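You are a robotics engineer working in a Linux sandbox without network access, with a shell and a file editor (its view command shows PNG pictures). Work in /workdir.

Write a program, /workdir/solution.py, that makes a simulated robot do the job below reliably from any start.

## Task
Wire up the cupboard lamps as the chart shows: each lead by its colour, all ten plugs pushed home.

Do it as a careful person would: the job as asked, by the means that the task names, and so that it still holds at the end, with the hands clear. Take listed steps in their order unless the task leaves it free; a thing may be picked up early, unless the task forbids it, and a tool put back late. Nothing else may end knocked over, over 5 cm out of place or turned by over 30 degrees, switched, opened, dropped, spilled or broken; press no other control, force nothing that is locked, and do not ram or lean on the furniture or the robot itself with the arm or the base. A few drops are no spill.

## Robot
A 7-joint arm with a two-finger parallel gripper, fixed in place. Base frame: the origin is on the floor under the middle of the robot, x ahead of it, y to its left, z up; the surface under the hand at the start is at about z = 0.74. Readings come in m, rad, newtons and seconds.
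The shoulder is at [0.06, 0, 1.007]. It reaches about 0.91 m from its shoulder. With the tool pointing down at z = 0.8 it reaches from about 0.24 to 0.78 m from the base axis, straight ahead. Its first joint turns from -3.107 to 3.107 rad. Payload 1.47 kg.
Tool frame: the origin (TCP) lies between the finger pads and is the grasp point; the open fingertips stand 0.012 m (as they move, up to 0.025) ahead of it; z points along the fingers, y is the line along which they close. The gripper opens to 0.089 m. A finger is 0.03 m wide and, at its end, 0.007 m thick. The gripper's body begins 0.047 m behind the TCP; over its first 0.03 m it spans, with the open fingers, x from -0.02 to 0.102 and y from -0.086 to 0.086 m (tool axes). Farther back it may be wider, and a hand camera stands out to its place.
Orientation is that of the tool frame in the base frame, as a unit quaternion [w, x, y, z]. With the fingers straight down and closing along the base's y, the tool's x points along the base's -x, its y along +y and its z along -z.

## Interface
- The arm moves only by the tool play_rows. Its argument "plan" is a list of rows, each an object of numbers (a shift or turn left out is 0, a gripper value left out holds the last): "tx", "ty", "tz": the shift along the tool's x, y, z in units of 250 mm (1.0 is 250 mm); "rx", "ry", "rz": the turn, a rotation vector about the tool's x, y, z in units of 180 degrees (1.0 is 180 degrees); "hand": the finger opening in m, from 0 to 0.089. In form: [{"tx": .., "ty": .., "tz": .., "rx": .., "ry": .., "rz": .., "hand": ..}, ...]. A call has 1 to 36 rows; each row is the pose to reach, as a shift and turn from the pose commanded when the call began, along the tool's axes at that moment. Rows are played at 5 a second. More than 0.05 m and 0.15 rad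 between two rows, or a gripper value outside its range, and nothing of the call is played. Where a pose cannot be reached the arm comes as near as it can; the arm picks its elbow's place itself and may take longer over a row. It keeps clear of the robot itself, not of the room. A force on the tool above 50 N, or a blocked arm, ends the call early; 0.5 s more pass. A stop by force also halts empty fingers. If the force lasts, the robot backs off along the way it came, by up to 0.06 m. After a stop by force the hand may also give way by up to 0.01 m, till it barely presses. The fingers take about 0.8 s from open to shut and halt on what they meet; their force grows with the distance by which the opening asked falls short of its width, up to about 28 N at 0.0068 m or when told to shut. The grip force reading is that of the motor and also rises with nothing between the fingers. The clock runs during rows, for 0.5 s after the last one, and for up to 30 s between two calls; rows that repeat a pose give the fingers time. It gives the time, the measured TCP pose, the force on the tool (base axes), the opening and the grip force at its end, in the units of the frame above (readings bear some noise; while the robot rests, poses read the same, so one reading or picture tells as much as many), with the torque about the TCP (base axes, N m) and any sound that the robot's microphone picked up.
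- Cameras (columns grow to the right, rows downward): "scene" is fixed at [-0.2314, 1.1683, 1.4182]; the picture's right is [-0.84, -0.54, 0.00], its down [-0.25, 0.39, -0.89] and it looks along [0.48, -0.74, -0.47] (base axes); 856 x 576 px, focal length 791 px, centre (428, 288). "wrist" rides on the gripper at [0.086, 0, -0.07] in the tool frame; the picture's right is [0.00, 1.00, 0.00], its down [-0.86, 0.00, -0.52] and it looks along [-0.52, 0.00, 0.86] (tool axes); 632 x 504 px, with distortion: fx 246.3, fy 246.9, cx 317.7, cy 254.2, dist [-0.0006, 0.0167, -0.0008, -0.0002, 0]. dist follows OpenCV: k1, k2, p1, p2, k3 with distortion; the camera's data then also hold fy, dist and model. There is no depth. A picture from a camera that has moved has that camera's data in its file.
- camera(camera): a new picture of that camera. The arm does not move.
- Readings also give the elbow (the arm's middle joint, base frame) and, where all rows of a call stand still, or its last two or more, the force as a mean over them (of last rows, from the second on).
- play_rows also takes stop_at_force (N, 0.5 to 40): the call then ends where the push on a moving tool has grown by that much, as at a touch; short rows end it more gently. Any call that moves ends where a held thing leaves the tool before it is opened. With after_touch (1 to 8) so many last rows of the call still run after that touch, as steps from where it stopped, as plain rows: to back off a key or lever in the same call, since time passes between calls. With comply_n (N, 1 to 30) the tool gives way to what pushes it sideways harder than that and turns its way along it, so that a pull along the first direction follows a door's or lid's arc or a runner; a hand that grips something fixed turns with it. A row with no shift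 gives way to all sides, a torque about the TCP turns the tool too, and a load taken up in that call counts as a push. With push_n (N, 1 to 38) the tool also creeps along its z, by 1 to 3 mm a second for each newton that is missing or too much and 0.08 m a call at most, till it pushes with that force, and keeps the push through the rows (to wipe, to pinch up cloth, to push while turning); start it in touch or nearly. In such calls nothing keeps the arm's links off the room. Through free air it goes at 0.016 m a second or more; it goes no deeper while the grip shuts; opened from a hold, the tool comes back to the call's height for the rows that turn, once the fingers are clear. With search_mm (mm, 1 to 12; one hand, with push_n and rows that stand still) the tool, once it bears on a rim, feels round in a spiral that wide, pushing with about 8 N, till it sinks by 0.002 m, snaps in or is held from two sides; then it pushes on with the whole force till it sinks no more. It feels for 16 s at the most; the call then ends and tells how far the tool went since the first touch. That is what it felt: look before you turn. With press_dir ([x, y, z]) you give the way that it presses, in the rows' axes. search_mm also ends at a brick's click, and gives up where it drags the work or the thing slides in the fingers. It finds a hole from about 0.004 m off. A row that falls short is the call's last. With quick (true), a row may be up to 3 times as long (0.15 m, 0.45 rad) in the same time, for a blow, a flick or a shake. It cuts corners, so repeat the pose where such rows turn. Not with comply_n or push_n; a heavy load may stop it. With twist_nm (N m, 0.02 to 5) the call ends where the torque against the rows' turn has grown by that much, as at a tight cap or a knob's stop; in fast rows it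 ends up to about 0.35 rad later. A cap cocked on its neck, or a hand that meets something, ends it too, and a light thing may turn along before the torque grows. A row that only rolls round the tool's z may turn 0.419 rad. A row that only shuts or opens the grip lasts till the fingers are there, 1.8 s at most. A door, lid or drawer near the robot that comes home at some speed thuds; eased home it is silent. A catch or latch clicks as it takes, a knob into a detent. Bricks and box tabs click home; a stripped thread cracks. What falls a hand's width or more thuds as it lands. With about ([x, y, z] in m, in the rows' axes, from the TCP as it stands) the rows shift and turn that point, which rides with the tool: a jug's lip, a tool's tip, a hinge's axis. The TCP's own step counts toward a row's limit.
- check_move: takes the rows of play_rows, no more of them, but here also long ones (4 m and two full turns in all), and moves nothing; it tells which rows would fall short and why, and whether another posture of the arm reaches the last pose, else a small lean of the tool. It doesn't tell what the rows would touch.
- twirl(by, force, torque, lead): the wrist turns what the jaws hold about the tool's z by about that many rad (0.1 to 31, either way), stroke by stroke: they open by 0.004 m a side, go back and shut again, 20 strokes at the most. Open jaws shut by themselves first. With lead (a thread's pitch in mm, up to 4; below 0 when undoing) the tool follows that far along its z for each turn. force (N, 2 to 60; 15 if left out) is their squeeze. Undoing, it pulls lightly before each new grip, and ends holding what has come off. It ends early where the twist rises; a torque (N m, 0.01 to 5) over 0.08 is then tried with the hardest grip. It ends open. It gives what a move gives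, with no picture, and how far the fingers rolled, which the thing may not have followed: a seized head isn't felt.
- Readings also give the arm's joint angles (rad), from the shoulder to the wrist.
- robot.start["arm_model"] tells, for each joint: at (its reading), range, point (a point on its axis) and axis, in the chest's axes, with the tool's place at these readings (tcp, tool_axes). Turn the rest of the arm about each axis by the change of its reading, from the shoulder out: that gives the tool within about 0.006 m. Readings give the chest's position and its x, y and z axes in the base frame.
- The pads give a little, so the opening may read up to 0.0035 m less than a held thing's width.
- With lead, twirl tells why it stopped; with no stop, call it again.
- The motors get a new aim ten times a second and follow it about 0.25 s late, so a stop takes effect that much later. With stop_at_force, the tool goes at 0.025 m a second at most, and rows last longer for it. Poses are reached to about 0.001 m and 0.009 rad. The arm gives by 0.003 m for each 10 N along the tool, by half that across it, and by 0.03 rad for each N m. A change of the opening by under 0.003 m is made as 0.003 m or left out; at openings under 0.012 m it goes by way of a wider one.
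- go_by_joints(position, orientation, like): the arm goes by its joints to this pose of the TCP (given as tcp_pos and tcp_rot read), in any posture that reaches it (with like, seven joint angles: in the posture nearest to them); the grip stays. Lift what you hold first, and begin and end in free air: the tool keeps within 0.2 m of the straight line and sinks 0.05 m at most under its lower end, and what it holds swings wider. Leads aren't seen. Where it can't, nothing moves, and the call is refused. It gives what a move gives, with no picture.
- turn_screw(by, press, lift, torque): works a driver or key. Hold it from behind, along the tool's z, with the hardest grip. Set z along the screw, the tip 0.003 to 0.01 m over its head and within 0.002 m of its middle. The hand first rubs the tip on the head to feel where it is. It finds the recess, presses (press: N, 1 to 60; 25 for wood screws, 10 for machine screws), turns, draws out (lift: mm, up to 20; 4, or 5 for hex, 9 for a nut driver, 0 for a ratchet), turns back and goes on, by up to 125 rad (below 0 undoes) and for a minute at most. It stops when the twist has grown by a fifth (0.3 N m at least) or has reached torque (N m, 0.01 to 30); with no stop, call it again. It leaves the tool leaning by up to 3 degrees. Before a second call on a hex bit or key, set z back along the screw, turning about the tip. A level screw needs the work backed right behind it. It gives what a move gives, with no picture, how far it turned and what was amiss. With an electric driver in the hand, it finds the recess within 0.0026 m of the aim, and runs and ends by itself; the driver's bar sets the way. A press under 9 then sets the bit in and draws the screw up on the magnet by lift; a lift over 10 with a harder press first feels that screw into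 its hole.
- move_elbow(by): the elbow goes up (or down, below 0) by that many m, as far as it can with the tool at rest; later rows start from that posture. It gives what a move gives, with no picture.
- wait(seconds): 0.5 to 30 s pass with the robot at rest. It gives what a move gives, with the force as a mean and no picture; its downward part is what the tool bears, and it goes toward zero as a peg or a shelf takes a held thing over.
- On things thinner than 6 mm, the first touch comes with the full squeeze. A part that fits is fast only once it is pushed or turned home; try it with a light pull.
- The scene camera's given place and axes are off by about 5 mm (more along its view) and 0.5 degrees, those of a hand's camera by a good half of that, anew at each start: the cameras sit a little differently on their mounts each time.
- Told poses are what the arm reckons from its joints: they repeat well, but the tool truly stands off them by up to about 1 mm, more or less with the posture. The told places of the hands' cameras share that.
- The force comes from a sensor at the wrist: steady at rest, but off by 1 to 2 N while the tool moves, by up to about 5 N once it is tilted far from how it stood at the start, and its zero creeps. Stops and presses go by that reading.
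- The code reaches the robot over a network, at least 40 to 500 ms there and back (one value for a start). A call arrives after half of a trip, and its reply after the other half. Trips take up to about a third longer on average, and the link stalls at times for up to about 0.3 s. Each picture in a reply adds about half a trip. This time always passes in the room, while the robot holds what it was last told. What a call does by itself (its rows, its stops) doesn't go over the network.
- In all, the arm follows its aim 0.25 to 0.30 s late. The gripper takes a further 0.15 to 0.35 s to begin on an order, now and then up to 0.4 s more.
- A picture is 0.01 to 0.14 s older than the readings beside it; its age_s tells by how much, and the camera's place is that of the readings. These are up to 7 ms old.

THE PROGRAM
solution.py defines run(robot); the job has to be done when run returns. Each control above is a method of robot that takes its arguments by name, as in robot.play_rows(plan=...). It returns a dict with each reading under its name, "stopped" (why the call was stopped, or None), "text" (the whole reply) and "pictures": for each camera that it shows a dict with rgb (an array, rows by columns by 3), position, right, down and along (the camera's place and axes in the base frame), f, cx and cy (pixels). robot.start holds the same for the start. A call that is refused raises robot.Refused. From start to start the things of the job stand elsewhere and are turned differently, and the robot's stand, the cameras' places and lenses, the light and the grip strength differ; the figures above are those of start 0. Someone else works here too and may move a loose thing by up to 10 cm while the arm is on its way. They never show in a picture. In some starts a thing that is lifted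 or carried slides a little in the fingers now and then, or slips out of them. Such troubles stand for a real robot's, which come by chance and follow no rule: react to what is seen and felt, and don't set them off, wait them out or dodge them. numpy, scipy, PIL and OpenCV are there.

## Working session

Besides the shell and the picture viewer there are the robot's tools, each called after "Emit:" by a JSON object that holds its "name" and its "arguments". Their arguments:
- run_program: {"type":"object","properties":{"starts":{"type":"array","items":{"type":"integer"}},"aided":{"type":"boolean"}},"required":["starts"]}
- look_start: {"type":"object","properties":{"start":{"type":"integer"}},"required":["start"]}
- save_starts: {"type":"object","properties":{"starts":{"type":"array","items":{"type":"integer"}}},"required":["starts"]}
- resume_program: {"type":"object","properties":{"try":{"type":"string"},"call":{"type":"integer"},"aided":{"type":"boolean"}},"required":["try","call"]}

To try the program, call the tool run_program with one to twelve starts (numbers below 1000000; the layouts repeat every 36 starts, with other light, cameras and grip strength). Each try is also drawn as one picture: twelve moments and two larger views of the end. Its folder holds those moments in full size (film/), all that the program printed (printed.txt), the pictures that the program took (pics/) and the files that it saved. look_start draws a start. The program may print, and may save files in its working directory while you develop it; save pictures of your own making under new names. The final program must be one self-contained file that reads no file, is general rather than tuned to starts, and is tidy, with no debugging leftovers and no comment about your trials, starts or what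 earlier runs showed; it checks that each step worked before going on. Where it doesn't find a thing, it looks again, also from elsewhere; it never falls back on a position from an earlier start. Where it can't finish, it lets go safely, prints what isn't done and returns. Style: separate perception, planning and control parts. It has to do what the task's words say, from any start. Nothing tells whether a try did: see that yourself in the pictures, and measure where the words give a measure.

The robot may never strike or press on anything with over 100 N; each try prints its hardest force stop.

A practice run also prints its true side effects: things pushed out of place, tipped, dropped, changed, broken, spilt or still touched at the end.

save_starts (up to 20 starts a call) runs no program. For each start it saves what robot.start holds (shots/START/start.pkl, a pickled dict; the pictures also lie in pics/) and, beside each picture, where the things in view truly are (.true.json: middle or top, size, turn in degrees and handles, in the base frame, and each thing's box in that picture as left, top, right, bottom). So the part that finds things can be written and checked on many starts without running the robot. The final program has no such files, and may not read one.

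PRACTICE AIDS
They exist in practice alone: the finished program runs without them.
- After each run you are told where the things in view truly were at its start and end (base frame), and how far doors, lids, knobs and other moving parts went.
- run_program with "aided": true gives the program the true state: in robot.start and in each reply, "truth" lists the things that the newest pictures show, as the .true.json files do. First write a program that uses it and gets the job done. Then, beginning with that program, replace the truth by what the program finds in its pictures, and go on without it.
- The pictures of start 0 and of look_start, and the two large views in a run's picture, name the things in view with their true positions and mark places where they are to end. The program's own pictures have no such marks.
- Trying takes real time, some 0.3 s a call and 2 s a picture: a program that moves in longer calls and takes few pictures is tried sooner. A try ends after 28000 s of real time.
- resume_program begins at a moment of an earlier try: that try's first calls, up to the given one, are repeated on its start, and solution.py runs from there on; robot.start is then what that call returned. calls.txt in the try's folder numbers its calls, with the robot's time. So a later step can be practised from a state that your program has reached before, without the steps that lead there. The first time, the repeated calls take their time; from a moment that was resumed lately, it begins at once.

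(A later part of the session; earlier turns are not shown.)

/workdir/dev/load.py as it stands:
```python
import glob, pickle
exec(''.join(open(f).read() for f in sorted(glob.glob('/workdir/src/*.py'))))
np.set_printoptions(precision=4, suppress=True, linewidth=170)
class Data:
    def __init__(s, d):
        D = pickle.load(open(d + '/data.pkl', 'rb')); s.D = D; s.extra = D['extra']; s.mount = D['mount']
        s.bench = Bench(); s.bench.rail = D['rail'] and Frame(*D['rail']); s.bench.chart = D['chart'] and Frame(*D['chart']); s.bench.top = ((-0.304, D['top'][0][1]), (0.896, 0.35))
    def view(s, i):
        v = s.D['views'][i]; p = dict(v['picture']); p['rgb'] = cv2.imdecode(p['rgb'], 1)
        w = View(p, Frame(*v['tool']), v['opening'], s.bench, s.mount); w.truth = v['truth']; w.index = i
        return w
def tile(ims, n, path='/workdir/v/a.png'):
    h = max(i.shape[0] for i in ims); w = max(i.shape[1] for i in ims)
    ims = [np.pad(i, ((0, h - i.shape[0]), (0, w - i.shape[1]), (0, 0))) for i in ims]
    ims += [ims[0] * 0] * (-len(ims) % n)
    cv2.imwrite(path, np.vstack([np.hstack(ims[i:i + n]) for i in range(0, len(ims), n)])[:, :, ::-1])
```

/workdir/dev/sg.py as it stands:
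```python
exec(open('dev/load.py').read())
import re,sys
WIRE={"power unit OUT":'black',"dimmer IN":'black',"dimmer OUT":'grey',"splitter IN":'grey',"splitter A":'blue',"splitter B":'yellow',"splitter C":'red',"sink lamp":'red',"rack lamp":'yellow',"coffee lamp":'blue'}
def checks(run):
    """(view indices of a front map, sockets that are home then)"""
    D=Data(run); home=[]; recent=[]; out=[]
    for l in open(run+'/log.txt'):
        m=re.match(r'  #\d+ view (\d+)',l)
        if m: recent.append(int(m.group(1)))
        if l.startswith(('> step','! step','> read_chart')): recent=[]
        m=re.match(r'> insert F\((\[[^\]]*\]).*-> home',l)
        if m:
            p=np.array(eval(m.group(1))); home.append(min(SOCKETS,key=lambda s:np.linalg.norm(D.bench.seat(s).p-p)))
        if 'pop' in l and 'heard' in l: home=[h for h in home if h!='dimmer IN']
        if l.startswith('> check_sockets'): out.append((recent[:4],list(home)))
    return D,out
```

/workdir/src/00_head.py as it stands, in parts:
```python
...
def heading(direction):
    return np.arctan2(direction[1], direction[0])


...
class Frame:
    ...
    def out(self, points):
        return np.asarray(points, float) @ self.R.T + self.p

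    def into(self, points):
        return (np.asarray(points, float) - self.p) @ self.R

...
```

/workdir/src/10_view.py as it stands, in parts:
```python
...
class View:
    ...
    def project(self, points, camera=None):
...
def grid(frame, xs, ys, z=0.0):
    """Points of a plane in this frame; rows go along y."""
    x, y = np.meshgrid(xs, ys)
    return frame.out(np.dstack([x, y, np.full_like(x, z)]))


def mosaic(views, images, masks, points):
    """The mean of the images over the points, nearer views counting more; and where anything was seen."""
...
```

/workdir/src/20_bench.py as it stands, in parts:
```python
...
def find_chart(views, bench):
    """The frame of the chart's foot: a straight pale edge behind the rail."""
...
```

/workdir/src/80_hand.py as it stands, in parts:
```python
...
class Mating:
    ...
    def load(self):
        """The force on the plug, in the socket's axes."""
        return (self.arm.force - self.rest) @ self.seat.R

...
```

View /workdir/v/a.png

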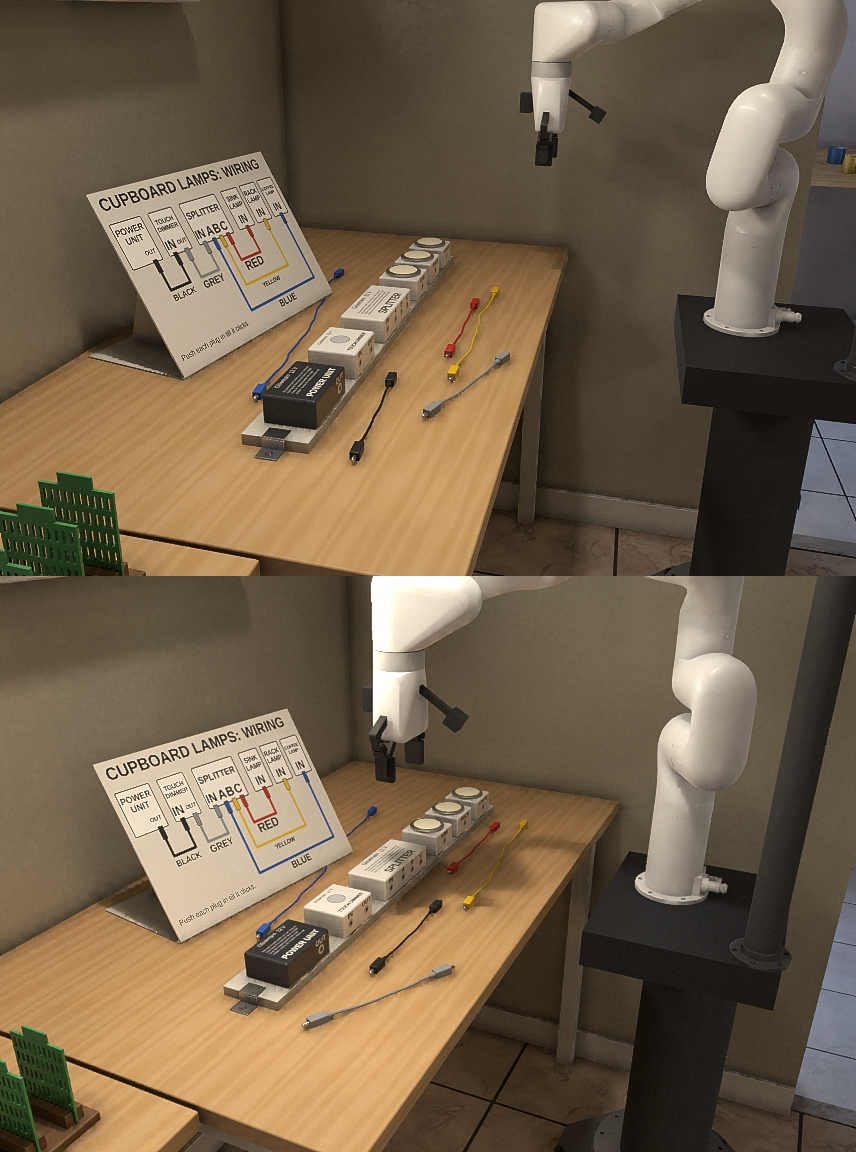

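```bash
cd /workdir && cat dev/rk.py dev/x7.py dev/x8.py; python3 dev/rk.py 033_start41 | head -70; python3 dev/rk.py 033_start68 | head -40
```

```text
#!/usr/bin/env python3
"""rk.py RUN: one line per tug (last step), plus events"""
import re,sys
last=None
def flush():
    global last
    if last: print(last[1]); last=None
for l in open(f'/workdir/runs/{sys.argv[1]}/log.txt'):
    if l.startswith('+'):
        hi=float(re.search(r'tcp \[[^,]*,[^,]*, ([^\]]*)\]',l)[1])>65
        if last and last[0]!=hi: flush()
        last=(hi,l.strip().replace("'",'').replace('.0,',',').replace('.0]',']').replace('blue, ','').replace('(','').replace(')','')[:110])
    elif l.startswith(('*','!')): flush(); print(l.strip()[:110])
flush()
# blue lead only
_ltd = Job.leads_to_do
Job.leads_to_do = lambda self: [] if self.home.issuperset(self.wiring['blue']) else ['blue']
Job.MOST_STEPS = 6
# log the rocking
_cs = chart_shift
def chart_shift(a, b):
    s = _cs(a, b); e = _STATE['eyes']; bn = e.bench; tr = e.arm.robot.truth or []
    tr = tr['things'] if isinstance(tr, dict) else tr
    t = [(t['name'][:4], np.round(bn.chart.into(t['centre']) * 1000).astype(int).tolist()[:2]) for t in tr if 'chart' in t['name'] or t['name'] == 'blue plug']
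    dlog('+', 'tcp', np.round(1000 * bn.chart.into(e.arm.pose.p)), 'w', e.arm.width, 'shift', s, t)
    return s
_fp = find_pinch
def find_pinch(views, chart, colour, plugs):
    p = _fp(views, chart, colour, plugs); dlog('* pinch', colour, p and p.along, 'chart', chart.p, np.degrees(heading(chart.R[:, 0]))); return p
_rk = Hand.rock
def _rk2(self, r):
    o = _rk(self, r); dlog('* rock', o); return o
Hand.rock = _rk2
* pinch blue 0.183 chart [0.8489, 0.2585, 0.74] -100.0343
+ tcp [286, -9, 93] w 0.0012 shift 0.0253 [[-3, -65], [329, 67], wiri, [30, 96]]
+ tcp [58, -43, 42] w 0.0012 shift -0.0219 [[-137, -131], [255, 59], wiri, [-20, 90]]
+ tcp [296, -8, 93] w 0.0012 shift 0.02 [[9, -69], [272, 117], wiri, [27, 98]]
+ tcp [57, -43, 42] w 0.0012 shift -0.0245 [[-102, -126], [230, 82], wiri, [-19, 96]]
+ tcp [319, -9, 93] w 0.0012 shift 0.0226 [[30, -65], [249, 128], wiri, [34, 103]]
+ tcp [58, -42, 42] w 0.0012 shift -0.0213 [[-74, -123], [228, 81], wiri, [-12, 100]]
+ tcp [341, -9, 92] w 0.0007 shift 0.0234 [[52, -63], [254, 119], wiri, [37, 105]]
+ tcp [46, -42, 42] w 0.0007 shift -0.0206 [[-54, -122], [225, 66], wiri, [-12, 98]]
+ tcp [352, -8, 93] w 0.0007 shift 0.0162 [[66, -72], [249, 107], wiri, [29, 105]]
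+ tcp [47, -43, 42] w 0.0007 shift -0.0201 [[-26, -121], [192, 79], wiri, [-10, 99]]
+ tcp [363, -9, 93] w 0.0005 shift 0.0171 [[77, -72], [250, 103], wiri, [30, 105]]
+ tcp [46, -42, 42] w 0.0005 shift -0.0184 [[196, 74], wiri, [-8, 100]]
+ tcp [373, -8, 92] w 0.0005 shift 0.0165 [[89, -68], [251, 95], wiri, [30, 106]]
+ tcp [36, -43, 42] w 0.0005 shift -0.02 [[194, 63], wiri, [-11, 100]]
+ tcp [384, -9, 92] w 0.0005 shift 0.0161 [[101, -71], [249, 87], wiri, [29, 106]]
+ tcp [36, -42, 42] w 0.0005 shift -0.018 [[198, 59], wiri, [-7, 101]]
+ tcp [407, -9, 93] w 0.0005 shift 0.0241 [[123, -67], [258, 82], wiri, [39, 106]]
+ tcp [25, -43, 43] w 0.0005 shift -0.0195 [[35, -116], [214, 38], wiri, [-10, 99]]
+ tcp [406, -9, 92] w 0.0005 shift 0.0161 [[125, -72], [247, 69], wiri, [29, 105]]
+ tcp [25, -43, 42] w 0.0005 shift -0.0178 [[35, -116], [207, 41], wiri, [-7, 101]]
+ tcp [417, -9, 93] w 0.0005 shift 0.021 [[135, -68], [253, 68], wiri, [35, 106]]
+ tcp [14, -42, 43] w 0.0005 shift -0.0219 [[45, -114], [206, 31], wiri, [-12, 99]]
+ tcp [417, -9, 93] w 0.0005 shift 0.0171 [[136, -71], [248, 62], wiri, [30, 105]]
+ tcp [14, -43, 42] w 0.0005 shift -0.0195 [[44, -115], [209, 30], wiri, [-8, 102]]
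+ tcp [428, -9, 93] w 0.0005 shift 0.0173 [[145, -68], [252, 55], wiri, [31, 106]]
+ tcp [3, -43, 42] w 0.0005 shift -0.0206 [[49, -114], [204, 22], wiri, [-10, 101]]
+ tcp [439, -9, 93] w 0.0005 shift 0.018 [[157, -67], [242, 48], wiri, [32, 106]]
+ tcp [3, -42, 42] w 0.0005 shift -0.0173 [[54, -113], [210, 19], wiri, [-5, 104]]
+ tcp [450, -9, 92] w 0.0005 shift 0.0239 [[167, -64], [262, 44], wiri, [39, 108]]
+ tcp [-8, -43, 43] w 0.0005 shift -0.0212 [[203, 9], wiri, [-11, 101]]
+ tcp [450, -9, 92] w 0.0005 shift 0.0209 [[170, -68], [233, 38], wiri, [36, 106]]
+ tcp [-8, -42, 42] w 0.0005 shift -0.0237 [[190, 14], wiri, [-12, 101]]
+ tcp [450, -9, 93] w 0.0005 shift 0.0201 [[233, 39], wiri, [34, 107]]
+ tcp [3, -42, 43] w 0.0005 shift -0.0169 [[221, -70], [202, 23], wiri, [-2, 107]]
+ tcp [450, -8, 92] w 0.0005 shift 0.0186 [[290, -50], [234, 40], wiri, [35, 109]]
+ tcp [-8, -42, 43] w 0.0005 shift -0.0225 [[187, -43], [203, 11], wiri, [-11, 102]]
+ tcp [450, -9, 93] w 0.0005 shift 0.0215 [[266, -19], [234, 37], wiri, [35, 106]]
+ tcp [-8, -42, 42] w 0.0005 shift -0.0212 [[175, -52], [192, 15], wiri, [-9, 102]]
+ tcp [450, -8, 92] w 0.0005 shift 0.0216 [[249, -22], [234, 36], wiri, [36, 106]]
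+ tcp [-8, -42, 42] w 0.0005 shift -0.0215 [[173, -55], [199, 10], wiri, [-11, 101]]
* rock True
* pinch blue 0.209 chart [0.8602, 0.281, 0.74] -106.0343
+ tcp [448, -9, 128] w 0.0023 shift 0.048 [[254, -38], wiri, [52, 96]]
+ tcp [10, -44, 41] w 0.0023 shift 0.0015 [[187, -49], wiri, [1, 90]]
+ tcp [448, -9, 128] w 0.0023 shift 0.0488 [[254, -29], wiri, [52, 94]]
+ tcp [9, -44, 41] w 0.0023 shift 0.0032 [[184, -50], wiri, [3, 89]]
+ tcp [448, -9, 128] w 0.0023 shift 0.0489 [[258, -26], wiri, [52, 94]]
+ tcp [10, -44, 41] w 0.0023 shift 0.0024 [[186, -50], wiri, [2, 89]]
+ tcp [448, -8, 127] w 0.0023 shift 0.0491 [[258, -27], wiri, [51, 93]]
+ tcp [10, -45, 41] w 0.0023 shift 0.0031 [[186, -49], wiri, [3, 89]]
+ tcp [448, -9, 128] w 0.0023 shift 0.0482 [[255, -27], wiri, [52, 95]]
+ tcp [10, -45, 40] w 0.0023 shift 0.0023 [[186, -49], wiri, [2, 89]]
+ tcp [448, -9, 128] w 0.0023 shift 0.0493 [[259, -21], wiri, [52, 94]]
+ tcp [10, -45, 41] w 0.0023 shift 0.0035 [[181, -51], wiri, [3, 89]]
+ tcp [448, -8, 127] w 0.0023 shift 0.0488 [[261, -24], wiri, [53, 95]]
+ tcp [21, -45, 40] w 0.0023 shift 0.0076 [[191, -52], wiri, [9, 92]]
+ tcp [448, -9, 128] w 0.0023 shift 0.049 [[265, -33], wiri, [53, 96]]
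+ tcp [10, -44, 40] w 0.0023 shift 0.0028 [[191, -48], wiri, [2, 89]]
+ tcp [448, -9, 128] w 0.0023 shift 0.0495 [[259, -17], wiri, [53, 94]]
+ tcp [10, -45, 41] w 0.0023 shift 0.0013 [[182, -52], wiri, [0, 87]]
+ tcp [449, -9, 128] w 0.0023 shift 0.0501 [[259, -25], wiri, [52, 93]]
+ tcp [10, -44, 40] w 0.0023 shift 0.0022 [[180, -50], wiri, [2, 89]]
+ tcp [448, -9, 128] w 0.0023 shift 0.0494 [[261, -30], wiri, [53, 94]]
+ tcp [10, -44, 41] w 0.0023 shift 0.0019 [[188, -49], wiri, [2, 89]]
+ tcp [448, -9, 129] w 0.0023 shift 0.0496 [[261, -29], wiri, [53, 94]]
+ tcp [10, -45, 40] w 0.0023 shift 0.0027 [[187, -49], wiri, [3, 90]]
+ tcp [448, -8, 127] w 0.0023 shift 0.05 [[265, -21], wiri, [53, 94]]
+ tcp [10, -44, 39] w 0.0023 shift 0.0029 [[181, -49], wiri, [2, 90]]
+ tcp [448, -9, 128] w 0.0023 shift 0.049 [[263, -25], wiri, [53, 95]]
* pinch blue 0.135 chart [0.6825, 0.3237, 0.74] -99.0135
+ tcp [192, -5, 92] w 0.0028 shift 0.0167 [[46, -27], [396, 88], wiri, [23, 99]]
+ tcp [22, -39, 44] w 0.0028 shift -0.0189 [[-140, -31], [369, 96], wiri, [-14, 89]]
+ tcp [214, -5, 92] w 0.0028 shift 0.0165 [[66, -7], [368, 81], wiri, [22, 97]]
+ tcp [21, -39, 44] w 0.0028 shift -0.0191 [[-140, -16], [367, 97], wiri, [-14, 92]]
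+ tcp [226, -5, 91] w 0.0028 shift 0.0177 [[76, -12], [374, 85], wiri, [24, 98]]
+ tcp [22, -38, 44] w 0.0024 shift -0.0174 [[-141, -22], [365, 97], wiri, [-11, 94]]
+ tcp [247, -5, 93] w 0.0024 shift 0.0253 [[99, -11], [360, 86], wiri, [32, 99]]
+ tcp [22, -39, 44] w 0.0024 shift -0.0177 [[-140, -22], [363, 99], wiri, [-10, 95]]
+ tcp [258, -5, 91] w 0.0016 shift 0.0178 [[109, -18], [361, 86], wiri, [25, 101]]
+ tcp [11, -39, 44] w 0.0016 shift -0.0236 [[-151, -20], [356, 97], wiri, [-14, 99]]
+ tcp [291, -5, 92] w 0.0008 shift 0.0225 [[144, -21], [353, 87], wiri, [32, 104]]
+ tcp [11, -39, 44] w 0.0004 shift -0.0182 [[-151, -20], [355, 99], wiri, [-8, 100]]
+ tcp [313, -4, 91] w 0.0004 shift 0.0161 [[166, -19], [352, 88], wiri, [26, 106]]
+ tcp [0, -39, 44] w 0.0004 shift -0.0229 [[-162, -16], [347, 95], wiri, [-11, 104]]
+ tcp [336, -4, 91] w 0.0004 shift 0.0192 [[188, -18], [345, 88], wiri, [31, 109]]
+ tcp [-0, -39, 44] w 0.0 shift -0.0189 [[-161, -10], [345, 101], wiri, [-5, 107]]
! step  SETBACK the pinched cord could not be moved
* pinch blue 0.201 chart [0.6971, 0.3436, 0.74] -105.5135
! step  SETBACK the pinched cord is out of reach
* pinch blue 0.189 chart [0.697, 0.3434, 0.74] -105.5135
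! step  SETBACK the pinched cord is out of reach
* pinch blue 0.181 chart [0.6971, 0.3432, 0.74] -105.5135
! step  SETBACK the pinched cord is out of reach
* pinch blue 0.201 chart [0.6971, 0.3436, 0.74] -105.5135
! step  SETBACK the pinched cord is out of reach
* pinch blue 0.191 chart [0.6977, 0.3447, 0.74] -106.0135
! step  SETBACK the pinched cord is out of reach
```

```bash
cd /workdir && cat > dev/ca2.py <<'EOF'
exec(open('/workdir/dev/load.py').read())
import sys
ims=[]
for a in sys.argv[1:]:
    d,last=a.split(':'); d='runs/'+d; last=int(last)
    D=Data(d); b=D.bench
    b.chart=find_chart([D.view(i) for i in range(last-6,last-3)],b)
    vs=[D.view(i) for i in range(last-3,last+1)]
    xs,ys=np.arange(0.0,0.36,0.0006),np.arange(0.12,-0.12,-0.0006)
    pts=grid(b.chart,xs,ys,0.002)
    im,seen=mosaic(vs[-1:] if vs[-1].camera.p[1]<vs[0].camera.p[1] else vs[:1],[(vs[-1] if vs[-1].camera.p[1]<vs[0].camera.p[1] else vs[0]).rgb],[np.ones(vs[0].shape)],pts)
    ims.append(im.astype(np.uint8))
    print(a,b.rail.into(b.chart.p), np.degrees(heading(b.chart.R[:,0])-heading(b.rail.R[:,0])))
tile(ims,2)
EOF
python3 dev/ca2.py 033_start41:20 033_start41:31 033_start41:42 033_start41:64 033_start68:20 033_start68:31
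```

```text
033_start41:20 [0.2322 0.2185 0.    ] -10.000000000000002
033_start41:31 [0.2097 0.2298 0.    ] -15.999999999999996
033_start41:42 [0.2018 0.226  0.    ] -17.499999999999993
033_start41:64 [0.196  0.2245 0.    ] -18.499999999999993
033_start68:20 [0.1678 0.2031 0.    ] -9.0
033_start68:31 [0.1478 0.2176 0.    ] -15.49999999999999
```

View /workdir/v/a.png

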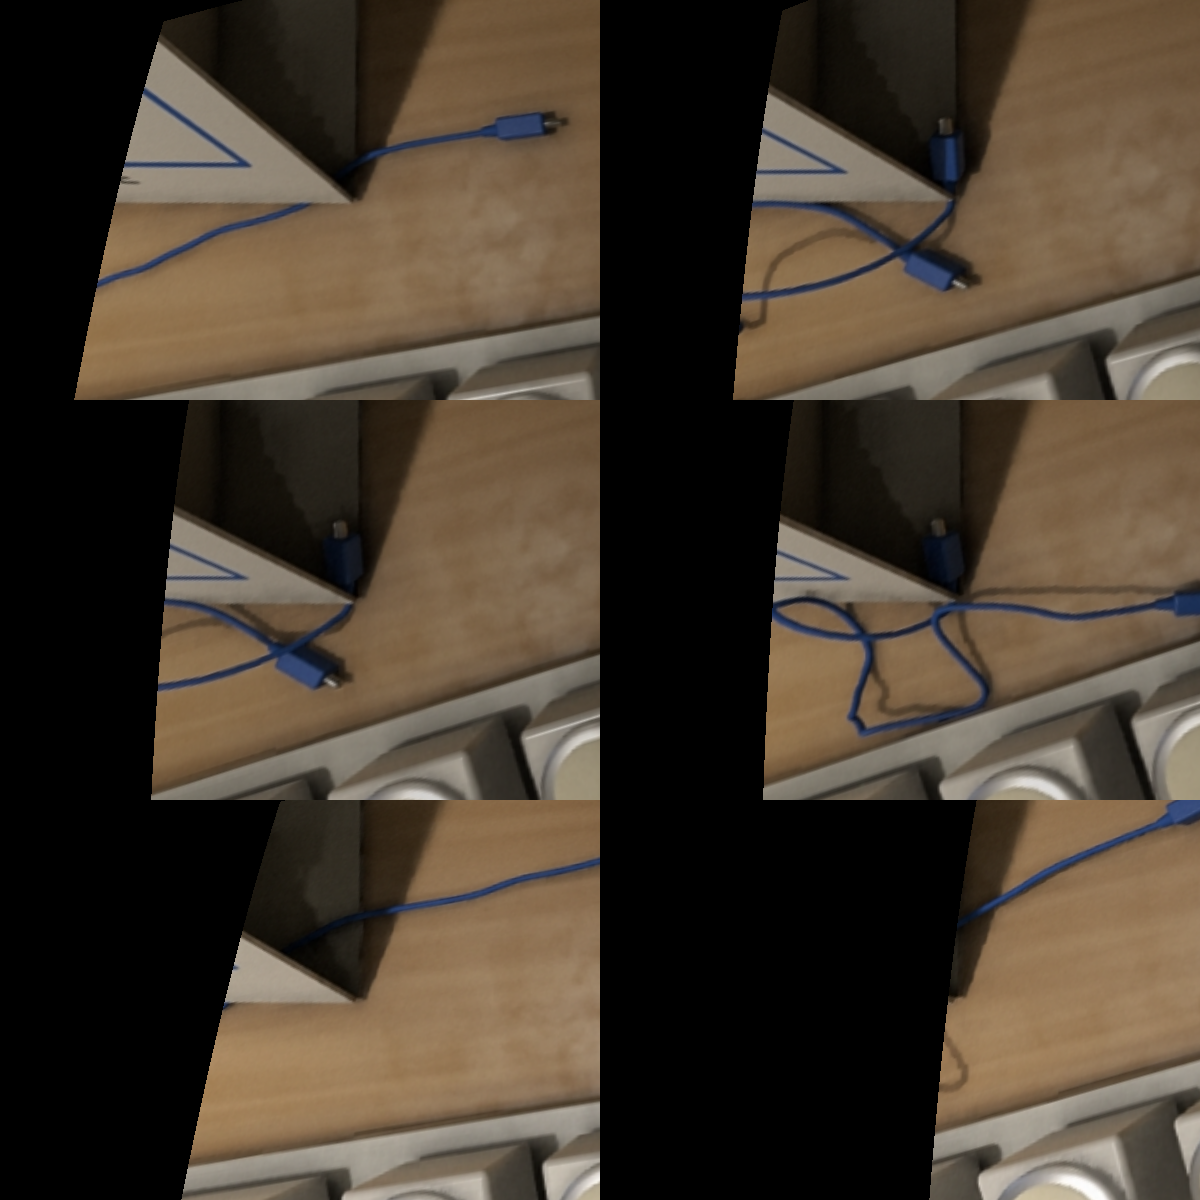

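```bash
cd /workdir && cat dev/x4.py dev/x5.py dev/mkstate.py dev/state.py | cut -c1-220; grep -n "^+\|^\*" runs/033_start41/log.txt | awk 'NR>=1' | grep -n "" | sed -n '1,3p'; grep -n "rock True" runs/033_start41/log.txt; awk '/rock True/{print NR; exit}' runs/033_start41/log.txt | { read n; sed -n "$((n-14)),$((n+1))p" runs/033_start41/log.txt | cut -c1-200; }
```

```text
def report(job, tag):
    arm, b = job.arm, job.bench
    arm._take(arm.robot.wait(seconds=0.5))
    arm.robot.camera(camera='scene'); tr = arm.robot.truth or []
    tr = tr['things'] if isinstance(tr, dict) else tr
    s = [(t['name'][:4], np.round(b.chart.into(t['centre']) * 1000).astype(int).tolist()[:2], t.get('yaw') if 'chart' in t['name'] else '') for t in tr if 'chart' in t['name'] or t['name'] == 'blue plug']
    dlog('*', tag, 'tcp', np.round(1000 * b.chart.into(arm.pose.p)), 'F', np.round(arm.force @ b.chart.R, 1), s)
def run(robot):
    job = resumed_job(robot); arm, hand, b = job.arm, job.hand, job.bench
    C = b.chart; s = arm.aim
    def at(x, y, z): return Frame(C.out([x, y, z]), s.R)
    job.eyes.snap()
    for p in [(0.15, -0.035, 0.05), (0.19, -0.03, 0.055), (0.22, -0.025, 0.06), (0.257, -0.021, 0.065), (0.30, -0.021, 0.10)]:
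        arm.move(at(*p), speed=0.02); report(job, 'p'); job.eyes.snap()
#!/usr/bin/env python3
"""mkstate.py RUN : write dev/state.py with the surveyed state of that run embedded"""
import sys,pickle,re
run=sys.argv[1]; s=int(re.search(r'start(\d+)',run).group(1))
D=pickle.load(open(f'/workdir/runs/{run}/data.pkl','rb'))
S=pickle.load(open(f'/workdir/shots/{s%36}/start.pkl','rb'))
import numpy as np
L=lambda x:[np.asarray(y).tolist() for y in x]
st={k:S[k] for k in ('arm_model','chest position','chest axes')}
import json
st=json.loads(json.dumps(st,default=lambda a:np.asarray(a).tolist()))
open('/workdir/dev/state.py','w').write(f'''
def resumed_job(robot, plugged=()):
    robot.start = dict(robot.start); robot.start.update({st!r})
    job = Job(robot); b = job.bench
    b.rail = Frame(*map(np.array, {L(D['rail'])!r})); b.chart = Frame(*map(np.array, {L(D['chart'])!r})); b.top = {np.array(D['top']).tolist()!r}
    job.eyes.mount = np.array({D['mount'].tolist()!r})
    job.wiring = {{'black': ['power unit OUT', 'dimmer IN'], 'grey': ['dimmer OUT', 'splitter IN'], 'red': ['splitter C', 'sink lamp'], 'yellow': ['splitter B', 'rack lamp'], 'blue': ['splitter A', 'coffee lamp']}}
    for c in plugged:
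        for s in job.wiring.get(c, [c]): b.plugged[s] = [k for k, v in job.wiring.items() if s in v][0]
    return job
''')

def resumed_job(robot, plugged=()):
    robot.start = dict(robot.start); robot.start.update({'arm_model': {'at': [-0.61069, -0.23073, 0.19391, 2.19911, 0.04782, 1.1692, 2.7009], 'range': [[-3.05433, 3.05433], [-2.02458, 2.05949], [-3.05433, 3.05433], [-0.0
    job = Job(robot); b = job.bench
    b.rail = Frame(*map(np.array, [[0.629661260614725, 0.4912452333508997, 0.74], [[4.909177771090096e-05, 0.9999999987949987, 0.0], [-0.9999999987949987, 4.909177771090096e-05, 0.0], [0.0, 0.0, 1.0]]])); b.chart = Frame
    job.eyes.mount = np.array([-9.661117373759197e-05, -0.0002635029965763208, -0.0002587929144151659, 0.0008596201983069416, -0.0015869426017709595, -0.0008023665833995756])
    job.wiring = {'black': ['power unit OUT', 'dimmer IN'], 'grey': ['dimmer OUT', 'splitter IN'], 'red': ['splitter C', 'sink lamp'], 'yellow': ['splitter B', 'rack lamp'], 'blue': ['splitter A', 'coffee lamp']}
    for c in plugged:
        for s in job.wiring.get(c, [c]): b.plugged[s] = [k for k, v in job.wiring.items() if s in v][0]
    return job
1:58:* pinch blue 0.183 chart [0.8489, 0.2585, 0.74] -100.0343
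2:68:+ tcp [242.0, -8.0, 93.0] w 0.0016 shift -0.0013 [('blue', [-43, -80]), ('blue', [312, 37]), ('wiri', [1, 94])]
3:70:+ tcp [253.0, -8.0, 93.0] w 0.0016 shift 0.0007 [('blue', [-33, -76]), ('blue', [312, 39]), ('wiri', [4, 95])]
419:* rock True
810:* rock True
+ tcp [438.0, -9.0, 93.0] w 0.0005 shift 0.0123 [('blue', [239, -26]), ('blue', [222, 32]), ('wiri', [26, 105])]
  #402 play 4 {'stop_at_force': 12.0} t 979.4 [0.7625, -0.1836, 0.832] ypr [-100.0, -0.6, 8.5] F [0.1, 0.2, -0.8] w 0.0005 q [-0.2, 1.0, -0.2, 1.0, 0.2, 1.0, 1.4] 
+ tcp [450.0, -8.0, 92.0] w 0.0005 shift 0.0216 [('blue', [249, -22]), ('blue', [234, 36]), ('wiri', [36, 106])]
  #404 play 36 {'stop_at_force': 12.0} t 987.9 [0.7794, -0.0078, 0.8122] ypr [-99.8, 4.4, 14.4] F [0.0, -0.9, -0.4] w 0.0005 q [0.1, 0.9, -0.1, 1.3, 0.2, 0.7, 1.6] 
  #405 play 36 {'stop_at_force': 12.0} t 996.0 [0.7969, 0.1693, 0.792] ypr [-98.5, 9.9, 20.2] F [-0.5, -0.7, -0.2] w 0.0005 q [0.3, 1.0, -0.1, 1.2, 0.2, 0.6, 1.8] 
  #406 play 18 {'stop_at_force': 12.0} t 1000.4 [0.8043, 0.2524, 0.7824] ypr [-97.8, 12.0, 22.8] F [-0.3, -1.5, -0.7] w 0.0005 q [0.4, 1.1, -0.2, 1.1, 0.2, 0.5, 2.0] 
+ tcp [14.0, -43.0, 42.0] w 0.0005 shift -0.0053 [('blue', [189, -58]), ('blue', [219, 21]), ('wiri', [7, 105])]
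  #408 play 4 {'stop_at_force': 12.0} t 1002.5 [0.8072, 0.2625, 0.7829] ypr [-97.4, 12.1, 22.7] F [-0.2, -1.2, -0.7] w 0.0005 q [0.4, 1.1, -0.2, 1.0, 0.2, 0.6, 2.0] 
+ tcp [3.0, -42.0, 43.0] w 0.0005 shift -0.0142 [('blue', [181, -56]), ('blue', [209, 16]), ('wiri', [-2, 104])]
  #410 play 4 {'stop_at_force': 12.0} t 1004.5 [0.8086, 0.2739, 0.7823] ypr [-97.4, 12.4, 22.7] F [-0.3, -1.2, -0.3] w 0.0005 q [0.4, 1.1, -0.2, 1.0, 0.2, 0.6, 2.0] 
+ tcp [-8.0, -42.0, 42.0] w 0.0005 shift -0.0215 [('blue', [173, -55]), ('blue', [199, 10]), ('wiri', [-11, 101])]
  #412 play 23 {'stop_at_force': 12.0} t 1010.4 [0.7741, 0.1731, 0.7756] ypr [-99.8, 3.6, 7.7] F [-0.5, -0.6, -0.2] w 0.0005 q [0.3, 1.1, -0.2, 1.0, 0.2, 1.0, 1.9] 
  #413 play 1  t 1012.1 [0.7742, 0.1734, 0.7762] ypr [-99.8, 3.7, 7.7] F [-0.4, -0.4, -0.3] w 0.0216 q [0.3, 1.1, -0.2, 1.0, 0.2, 1.0, 1.9] 
  #414 play 5  t 1013.9 [0.7665, 0.1711, 0.8307] ypr [-99.8, 3.6, 7.7] F [-0.4, -0.9, -0.6] w 0.0216 q [0.3, 1.0, -0.1, 1.0, 0.1, 1.0, 1.9] 
* rock True
> step  -> True
```

```bash
cd /workdir && cat > dev/ca5.py <<'EOF'
exec(open('/workdir/dev/load.py').read())
import sys
ims=[]
for a in sys.argv[1:]:
    d,last=a.split(':'); d='runs/'+d; last=int(last)
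    D=Data(d); b=D.bench
    b.chart=find_chart([D.view(i) for i in range(last-6,last-3)],b)
    c=b.chart.out([0.2,0.005,0])
    vs=sorted([D.view(i) for i in range(last-3,last+1)],key=lambda v:np.linalg.norm(v.camera.p-c))[:2]
    for v in vs:
        x,y=v.project(c).astype(int)
        im=np.pad(v.rgb,((60,60),(60,60),(0,0)))[y+10:y+110,x+10:x+110]
        ims.append(cv2.resize((255*(im/255)**0.6).astype(np.uint8),None,fx=4,fy=4,interpolation=cv2.INTER_CUBIC))
tile(ims,4)
EOF
python3 dev/ca5.py 033_start41:20 033_start41:31 033_start68:20 033_start68:31
```

```text
(no output)
```

View /workdir/v/a.png

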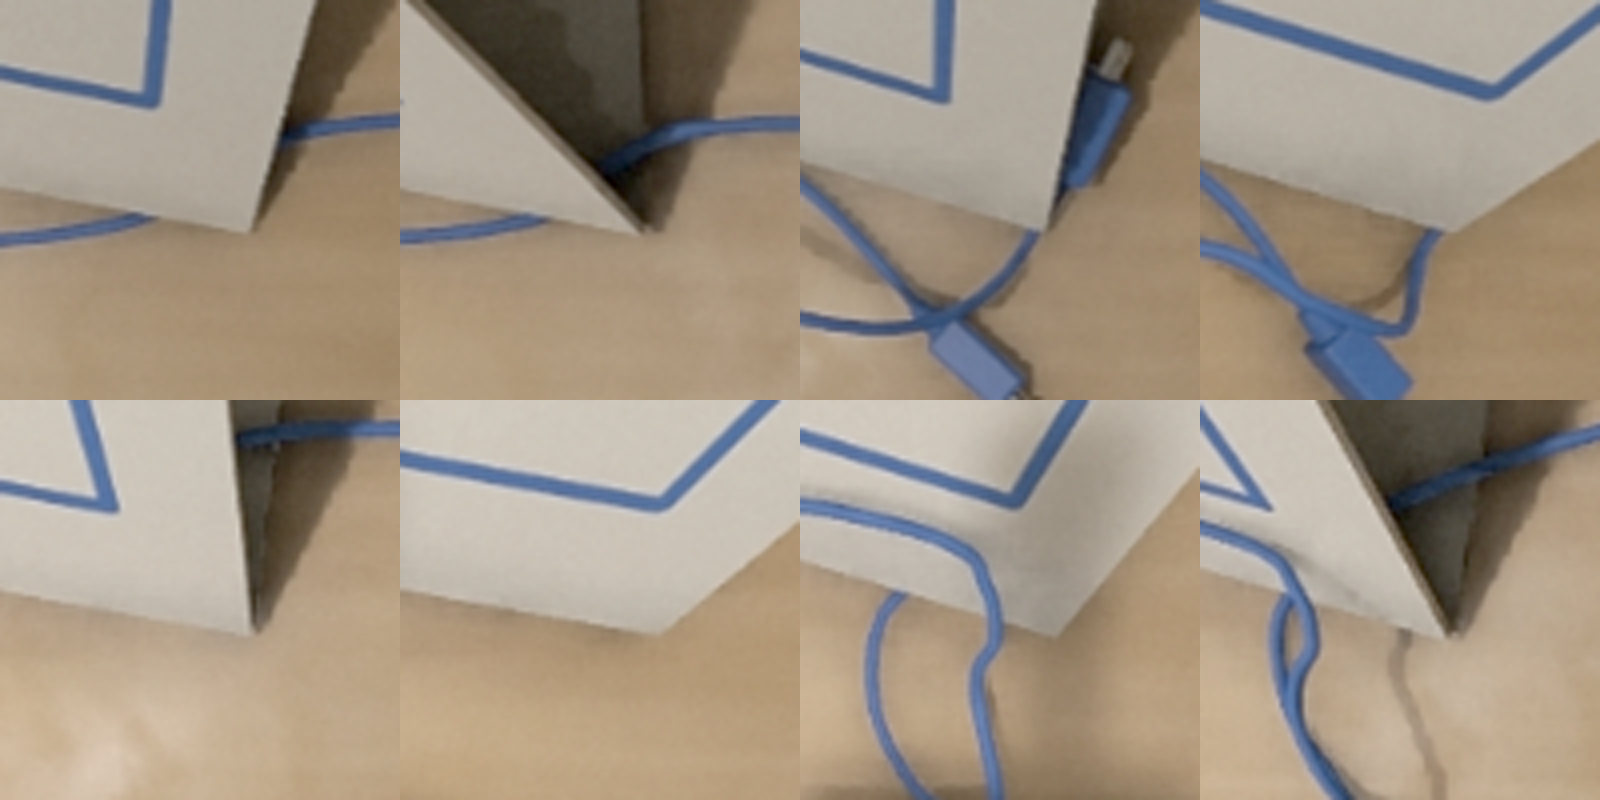

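```bash
cd /workdir && grep -n "plan_landings\|> approach\|plan_lay" runs/038_start286/log.txt | cut -c1-520 | head -12; cat dev/pl1.py
```

```text
45:> plan_landings red -> [L(splitter C F([0.3818, -0.0714, 0.7464] ypr[-105.0, 0.0, 0.0]) c0.27), L(splitter C F([0.3912, -0.0737, 0.7464] ypr[-102.0, 0.0, 0.0]) c0.29), L(splitter C F([0.3726, -0.0687, 0.7464] ypr[-108.0, 0.0, 0.0]) c0.31), L(splitter C F([0.4007, -0.0754, 0.7464] ypr[-99.0, 0.0, 0.0]) c0.36), L(sink lamp F([0.2807, 0.1096, 0.7464] ypr[144.0, 0.0, 0.0]) c0.95), L(sink lamp F([0.2866, 0.1172, 0.7464] ypr[141.0, 0.0, 0.0]) c0.96), L(sink lamp F([0.2753, 0.1016, 0.7464] ypr[147.0, 0.0, 0.0]) c0.98),
46:> plan_landings yellow -> [L(splitter B F([0.377, -0.1895, 0.7464] ypr[-99.0, 0.0, 0.0]) c0.15), L(splitter B F([0.3597, -0.1863, 0.7464] ypr[-102.0, 0.0, 0.0]) c0.15), L(splitter B F([0.3427, -0.1822, 0.7464] ypr[-105.0, 0.0, 0.0]) c0.20), L(splitter B F([0.3943, -0.1918, 0.7464] ypr[-96.0, 0.0, 0.0]) c0.24), L(rack lamp F([0.3947, 0.2345, 0.7464] ypr[96.0, 0.0, 0.0]) c1.06), L(rack lamp F([0.4122, 0.2358, 0.7464] ypr[93.0, 0.0, 0.0]) c1.20), L(rack lamp F([0.3773, 0.2322, 0.7464] ypr[99.0, 0.0, 0.0]) c1.35), L
47:> plan_landings grey -> [L(splitter IN F([0.371, 0.3744, 0.7464] ypr[111.0, 0.0, 0.0]) c0.34), L(splitter IN F([0.3791, 0.3773, 0.7464] ypr[108.0, 0.0, 0.0]) c0.35), L(splitter IN F([0.3631, 0.3712, 0.7464] ypr[114.0, 0.0, 0.0]) c0.36), L(splitter IN F([0.3874, 0.3797, 0.7464] ypr[105.0, 0.0, 0.0]) c0.37), L(dimmer OUT F([0.4125, 0.1432, 0.7464] ypr[-96.0, 0.0, 0.0]) c1.27), L(dimmer OUT F([0.404, 0.1443, 0.7464] ypr[-99.0, 0.0, 0.0]) c1.29), L(dimmer OUT F([0.3955, 0.1459, 0.7464] ypr[-102.0, 0.0, 0.0]) c1.43),
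48:> plan_landings black -> [L(dimmer IN F([0.2878, 0.4384, 0.7464] ypr[150.0, 0.0, 0.0]) c0.76), L(power unit OUT F([0.2878, 0.3594, 0.7464] ypr[-150.0, 0.0, 0.0]) c0.76), L(dimmer IN F([0.2923, 0.4457, 0.7464] ypr[147.0, 0.0, 0.0]) c0.79), L(power unit OUT F([0.2923, 0.3521, 0.7464] ypr[-147.0, 0.0, 0.0]) c0.80), L(dimmer IN F([0.2972, 0.4528, 0.7464] ypr[144.0, 0.0, 0.0]) c0.85), L(power unit OUT F([0.2971, 0.345, 0.7464] ypr[-144.0, 0.0, 0.0]) c0.87), L(dimmer IN F([0.3024, 0.4596, 0.7464] ypr[141.0, 0.0, 0.0])
49:> plan_lay red -> R(splitter C [F([0.3086, 0.2362, 0.8711] ypr[91.0, 0.0, 180.0]), F([0.3474, 0.2153, 1.0036] ypr[75.0, 0.0, 180.0])] [F([0.3894, -0.0434, 1.0036] ypr[75.0, 0.0, 180.0]), F([0.3894, -0.0434, 0.97] ypr[75.0, 0.0, 180.0]), F([0.4436, 0.1063, 0.8356] ypr[-0.0, 0.0, 180.0])])
57:> approach red F([0.3086, 0.2422, 0.7465] ypr[91.0, -0.0, 0.0]) m0.92 -> G(F([0.3087, 0.2367, 0.7663] ypr[90.0, 0.0, 180.0]) c0.0)
63:> plan_lay red -> R(splitter C [F([0.3088, 0.2368, 0.8714] ypr[90.0, 0.0, 180.0]), F([0.3475, 0.2162, 1.004] ypr[75.0, 0.0, 180.0])] [F([0.3895, -0.0429, 1.004] ypr[75.0, 0.0, 180.0]), F([0.3895, -0.0429, 0.9704] ypr[75.0, 0.0, 180.0]), F([0.4441, 0.1063, 0.8359] ypr[-0.0, 0.0, 180.0])])
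126:> plan_landings yellow -> [L(splitter B F([0.377, -0.1895, 0.7464] ypr[-99.0, 0.0, 0.0]) c0.22), L(splitter B F([0.3597, -0.1863, 0.7464] ypr[-102.0, 0.0, 0.0]) c0.22), L(splitter B F([0.3427, -0.1822, 0.7464] ypr[-105.0, 0.0, 0.0]) c0.27), L(splitter B F([0.3943, -0.1918, 0.7464] ypr[-96.0, 0.0, 0.0]) c0.30), L(rack lamp F([0.3096, 0.2141, 0.7464] ypr[111.0, 0.0, 0.0]) c0.56), L(rack lamp F([0.2934, 0.2074, 0.7464] ypr[114.0, 0.0, 0.0]) c0.61), L(rack lamp F([0.3262, 0.22, 0.7464] ypr[108.0, 0.0, 0.0]) c0.76),
127:> plan_landings grey -> [L(splitter IN F([0.371, 0.3744, 0.7464] ypr[111.0, 0.0, 0.0]) c0.28), L(splitter IN F([0.3631, 0.3712, 0.7464] ypr[114.0, 0.0, 0.0]) c0.28), L(splitter IN F([0.3791, 0.3773, 0.7464] ypr[108.0, 0.0, 0.0]) c0.29), L(splitter IN F([0.3554, 0.3675, 0.7464] ypr[117.0, 0.0, 0.0]) c0.29), L(dimmer OUT F([0.2921, 0.2171, 0.7464] ypr[-147.0, 0.0, 0.0]) c1.01), L(dimmer OUT F([0.2877, 0.2244, 0.7464] ypr[-150.0, 0.0, 0.0]) c1.02), L(dimmer OUT F([0.297, 0.21, 0.7464] ypr[-144.0, 0.0, 0.0]) c1.05)
128:> plan_landings black -> [L(power unit OUT F([0.2878, 0.3594, 0.7464] ypr[-150.0, 0.0, 0.0]) c0.74), L(dimmer IN F([0.2878, 0.4384, 0.7464] ypr[150.0, 0.0, 0.0]) c0.76), L(power unit OUT F([0.2923, 0.3521, 0.7464] ypr[-147.0, 0.0, 0.0]) c0.76), L(dimmer IN F([0.2923, 0.4457, 0.7464] ypr[147.0, 0.0, 0.0]) c0.79), L(power unit OUT F([0.2971, 0.345, 0.7464] ypr[-144.0, 0.0, 0.0]) c0.82), L(dimmer IN F([0.2972, 0.4528, 0.7464] ypr[144.0, 0.0, 0.0]) c0.85), L(dimmer IN F([0.3024, 0.4596, 0.7464] ypr[141.0, 0.0, 0.0]
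136:> approach red F([0.3593, -0.0446, 0.7465] ypr[-88.0, 0.0, -0.0]) m0.92 -> G(F([0.3593, -0.0389, 0.7661] ypr[-88.0, 0.0, 180.0]) c0.0)
203:> plan_landings yellow -> [L(splitter B F([0.3597, -0.1863, 0.7464] ypr[-102.0, 0.0, 0.0]) c0.15), L(splitter B F([0.377, -0.1895, 0.7464] ypr[-99.0, 0.0, 0.0]) c0.15), L(splitter B F([0.3427, -0.1822, 0.7464] ypr[-105.0, 0.0, 0.0]) c0.19), L(splitter B F([0.3943, -0.1918, 0.7464] ypr[-96.0, 0.0, 0.0]) c0.23), L(rack lamp F([0.3096, 0.2141, 0.7464] ypr[111.0, 0.0, 0.0]) c0.56), L(rack lamp F([0.2934, 0.2074, 0.7464] ypr[114.0, 0.0, 0.0]) c0.61), L(rack lamp F([0.3262, 0.22, 0.7464] ypr[108.0, 0.0, 0.0]) c0.76),
exec(open('/workdir/dev/sg.py').read())
W = {'black': ['power unit OUT', 'dimmer IN'], 'grey': ['dimmer OUT', 'splitter IN'], 'red': ['splitter C', 'sink lamp'], 'yellow': ['splitter B', 'rack lamp'], 'blue': ['splitter A', 'coffee lamp']}
for arg in sys.argv[1:]:
    run,k=arg.split(':'); run=glob.glob('runs/'+run)[0]
    d,out=checks(run); b=d.bench; idx,home=out[int(k)]; b.plugged={s:WIRE[s] for s in home}
    kin = Kinematics(pickle.load(open('/workdir/shots/0/start.pkl', 'rb')))
    (l, f), (r, bk) = b.top
    front = TableMap([d.view(i) for i in idx], b.rail, (l, r), (f, 0.1), PLUG_HALF)
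    plugs = find_plugs(front, Counter(COLOURS * 2)-Counter(b.plugged.values()))
    print(arg); ch = Chooser(kin, b, W, front, plugs)
    for p in plugs:
        g = plan_grasp(kin, b, p.frame, front.taken(), plugs, W[p.colour]); r = g and ch.route(p, g.hover(), g.held)
        print('  ', p.colour, b.rail.into(p.frame.p)[:2].round(3), 'm',round(p.match, 2), 'lean',g and round(g.cost, 2), 'crowd',round(clutter(p.frame,front.taken()),2),'cov',sum(ch.covers(p.colour,q) for q in plugs), r and r.socket, [round(x.cost, 2) for x in ch.landings(p.colour)][:2])
    p=ch.choose(plugs, front.taken(), lambda p: 0); print('  ->',p.colour,b.rail.into(p.frame.p)[:2].round(3))
```

```bash
cd /workdir && cat > dev/yw.py <<'EOF'
# planned landing heading vs the heading with which the second plug was found
import re,glob,numpy as np
rows=[]
for d in sorted(glob.glob('runs/03[4-8]_*')):
    lay={}; land={}
    L=open(d+'/log.txt').read().split('\n')
    seen={}
    for i,l in enumerate(L):
        m=re.match(r'> approach (\w+) F\(\[([-\d.]+), ([-\d.]+), [-\d.]+\] ypr\[([-\d.]+)',l)
        if m:
            c=m[1]; seen[c]=seen.get(c,0)+1
            if seen[c]==2:
                x,y,yaw=map(float,m.groups()[1:]); b=np.degrees(np.arctan2(y,x-0.06))
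                rows.append((round(abs(yaw-b)),d[5:],c,yaw,round(b)))
for r in sorted(rows,reverse=True)[:25]: print(r)
EOF
python3 dev/yw.py
```

```text
(206, '038_start286', 'black', -147.0, 59)
(188, '037_start247', 'grey', -135.0, 53)
(168, '035_start239', 'grey', -119.0, 49)
(166, '036_start241', 'grey', -122.0, 44)
(164, '036_start243', 'grey', -112.0, 52)
(138, '036_start245', 'black', -86.0, 52)
(138, '034_start233', 'red', -123.0, 15)
(136, '036_start246', 'black', -91.0, 45)
(131, '034_start230', 'black', -93.0, 38)
(129, '034_start231', 'black', -84.0, 45)
(128, '037_start251', 'grey', -88.0, 40)
(123, '036_start243', 'red', -100.0, 23)
(123, '036_start241', 'red', -109.0, 14)
(120, '034_start227', 'red', -109.0, 11)
(118, '038_start283', 'red', -113.0, 5)
(117, '037_start249', 'red', -119.0, -2)
(117, '036_start246', 'red', -112.0, 5)
(116, '038_start240', 'red', -102.0, 14)
(116, '037_start247', 'red', -111.0, 5)
(109, '035_start238', 'red', -105.0, 4)
(107, '034_start230', 'red', 126.0, 19)
(104, '035_start239', 'red', -87.0, 17)
(103, '036_start244', 'red', -86.0, 17)
(102, '037_start275', 'red', -85.0, 17)
(99, '038_start347', 'red', -82.0, 17)
```

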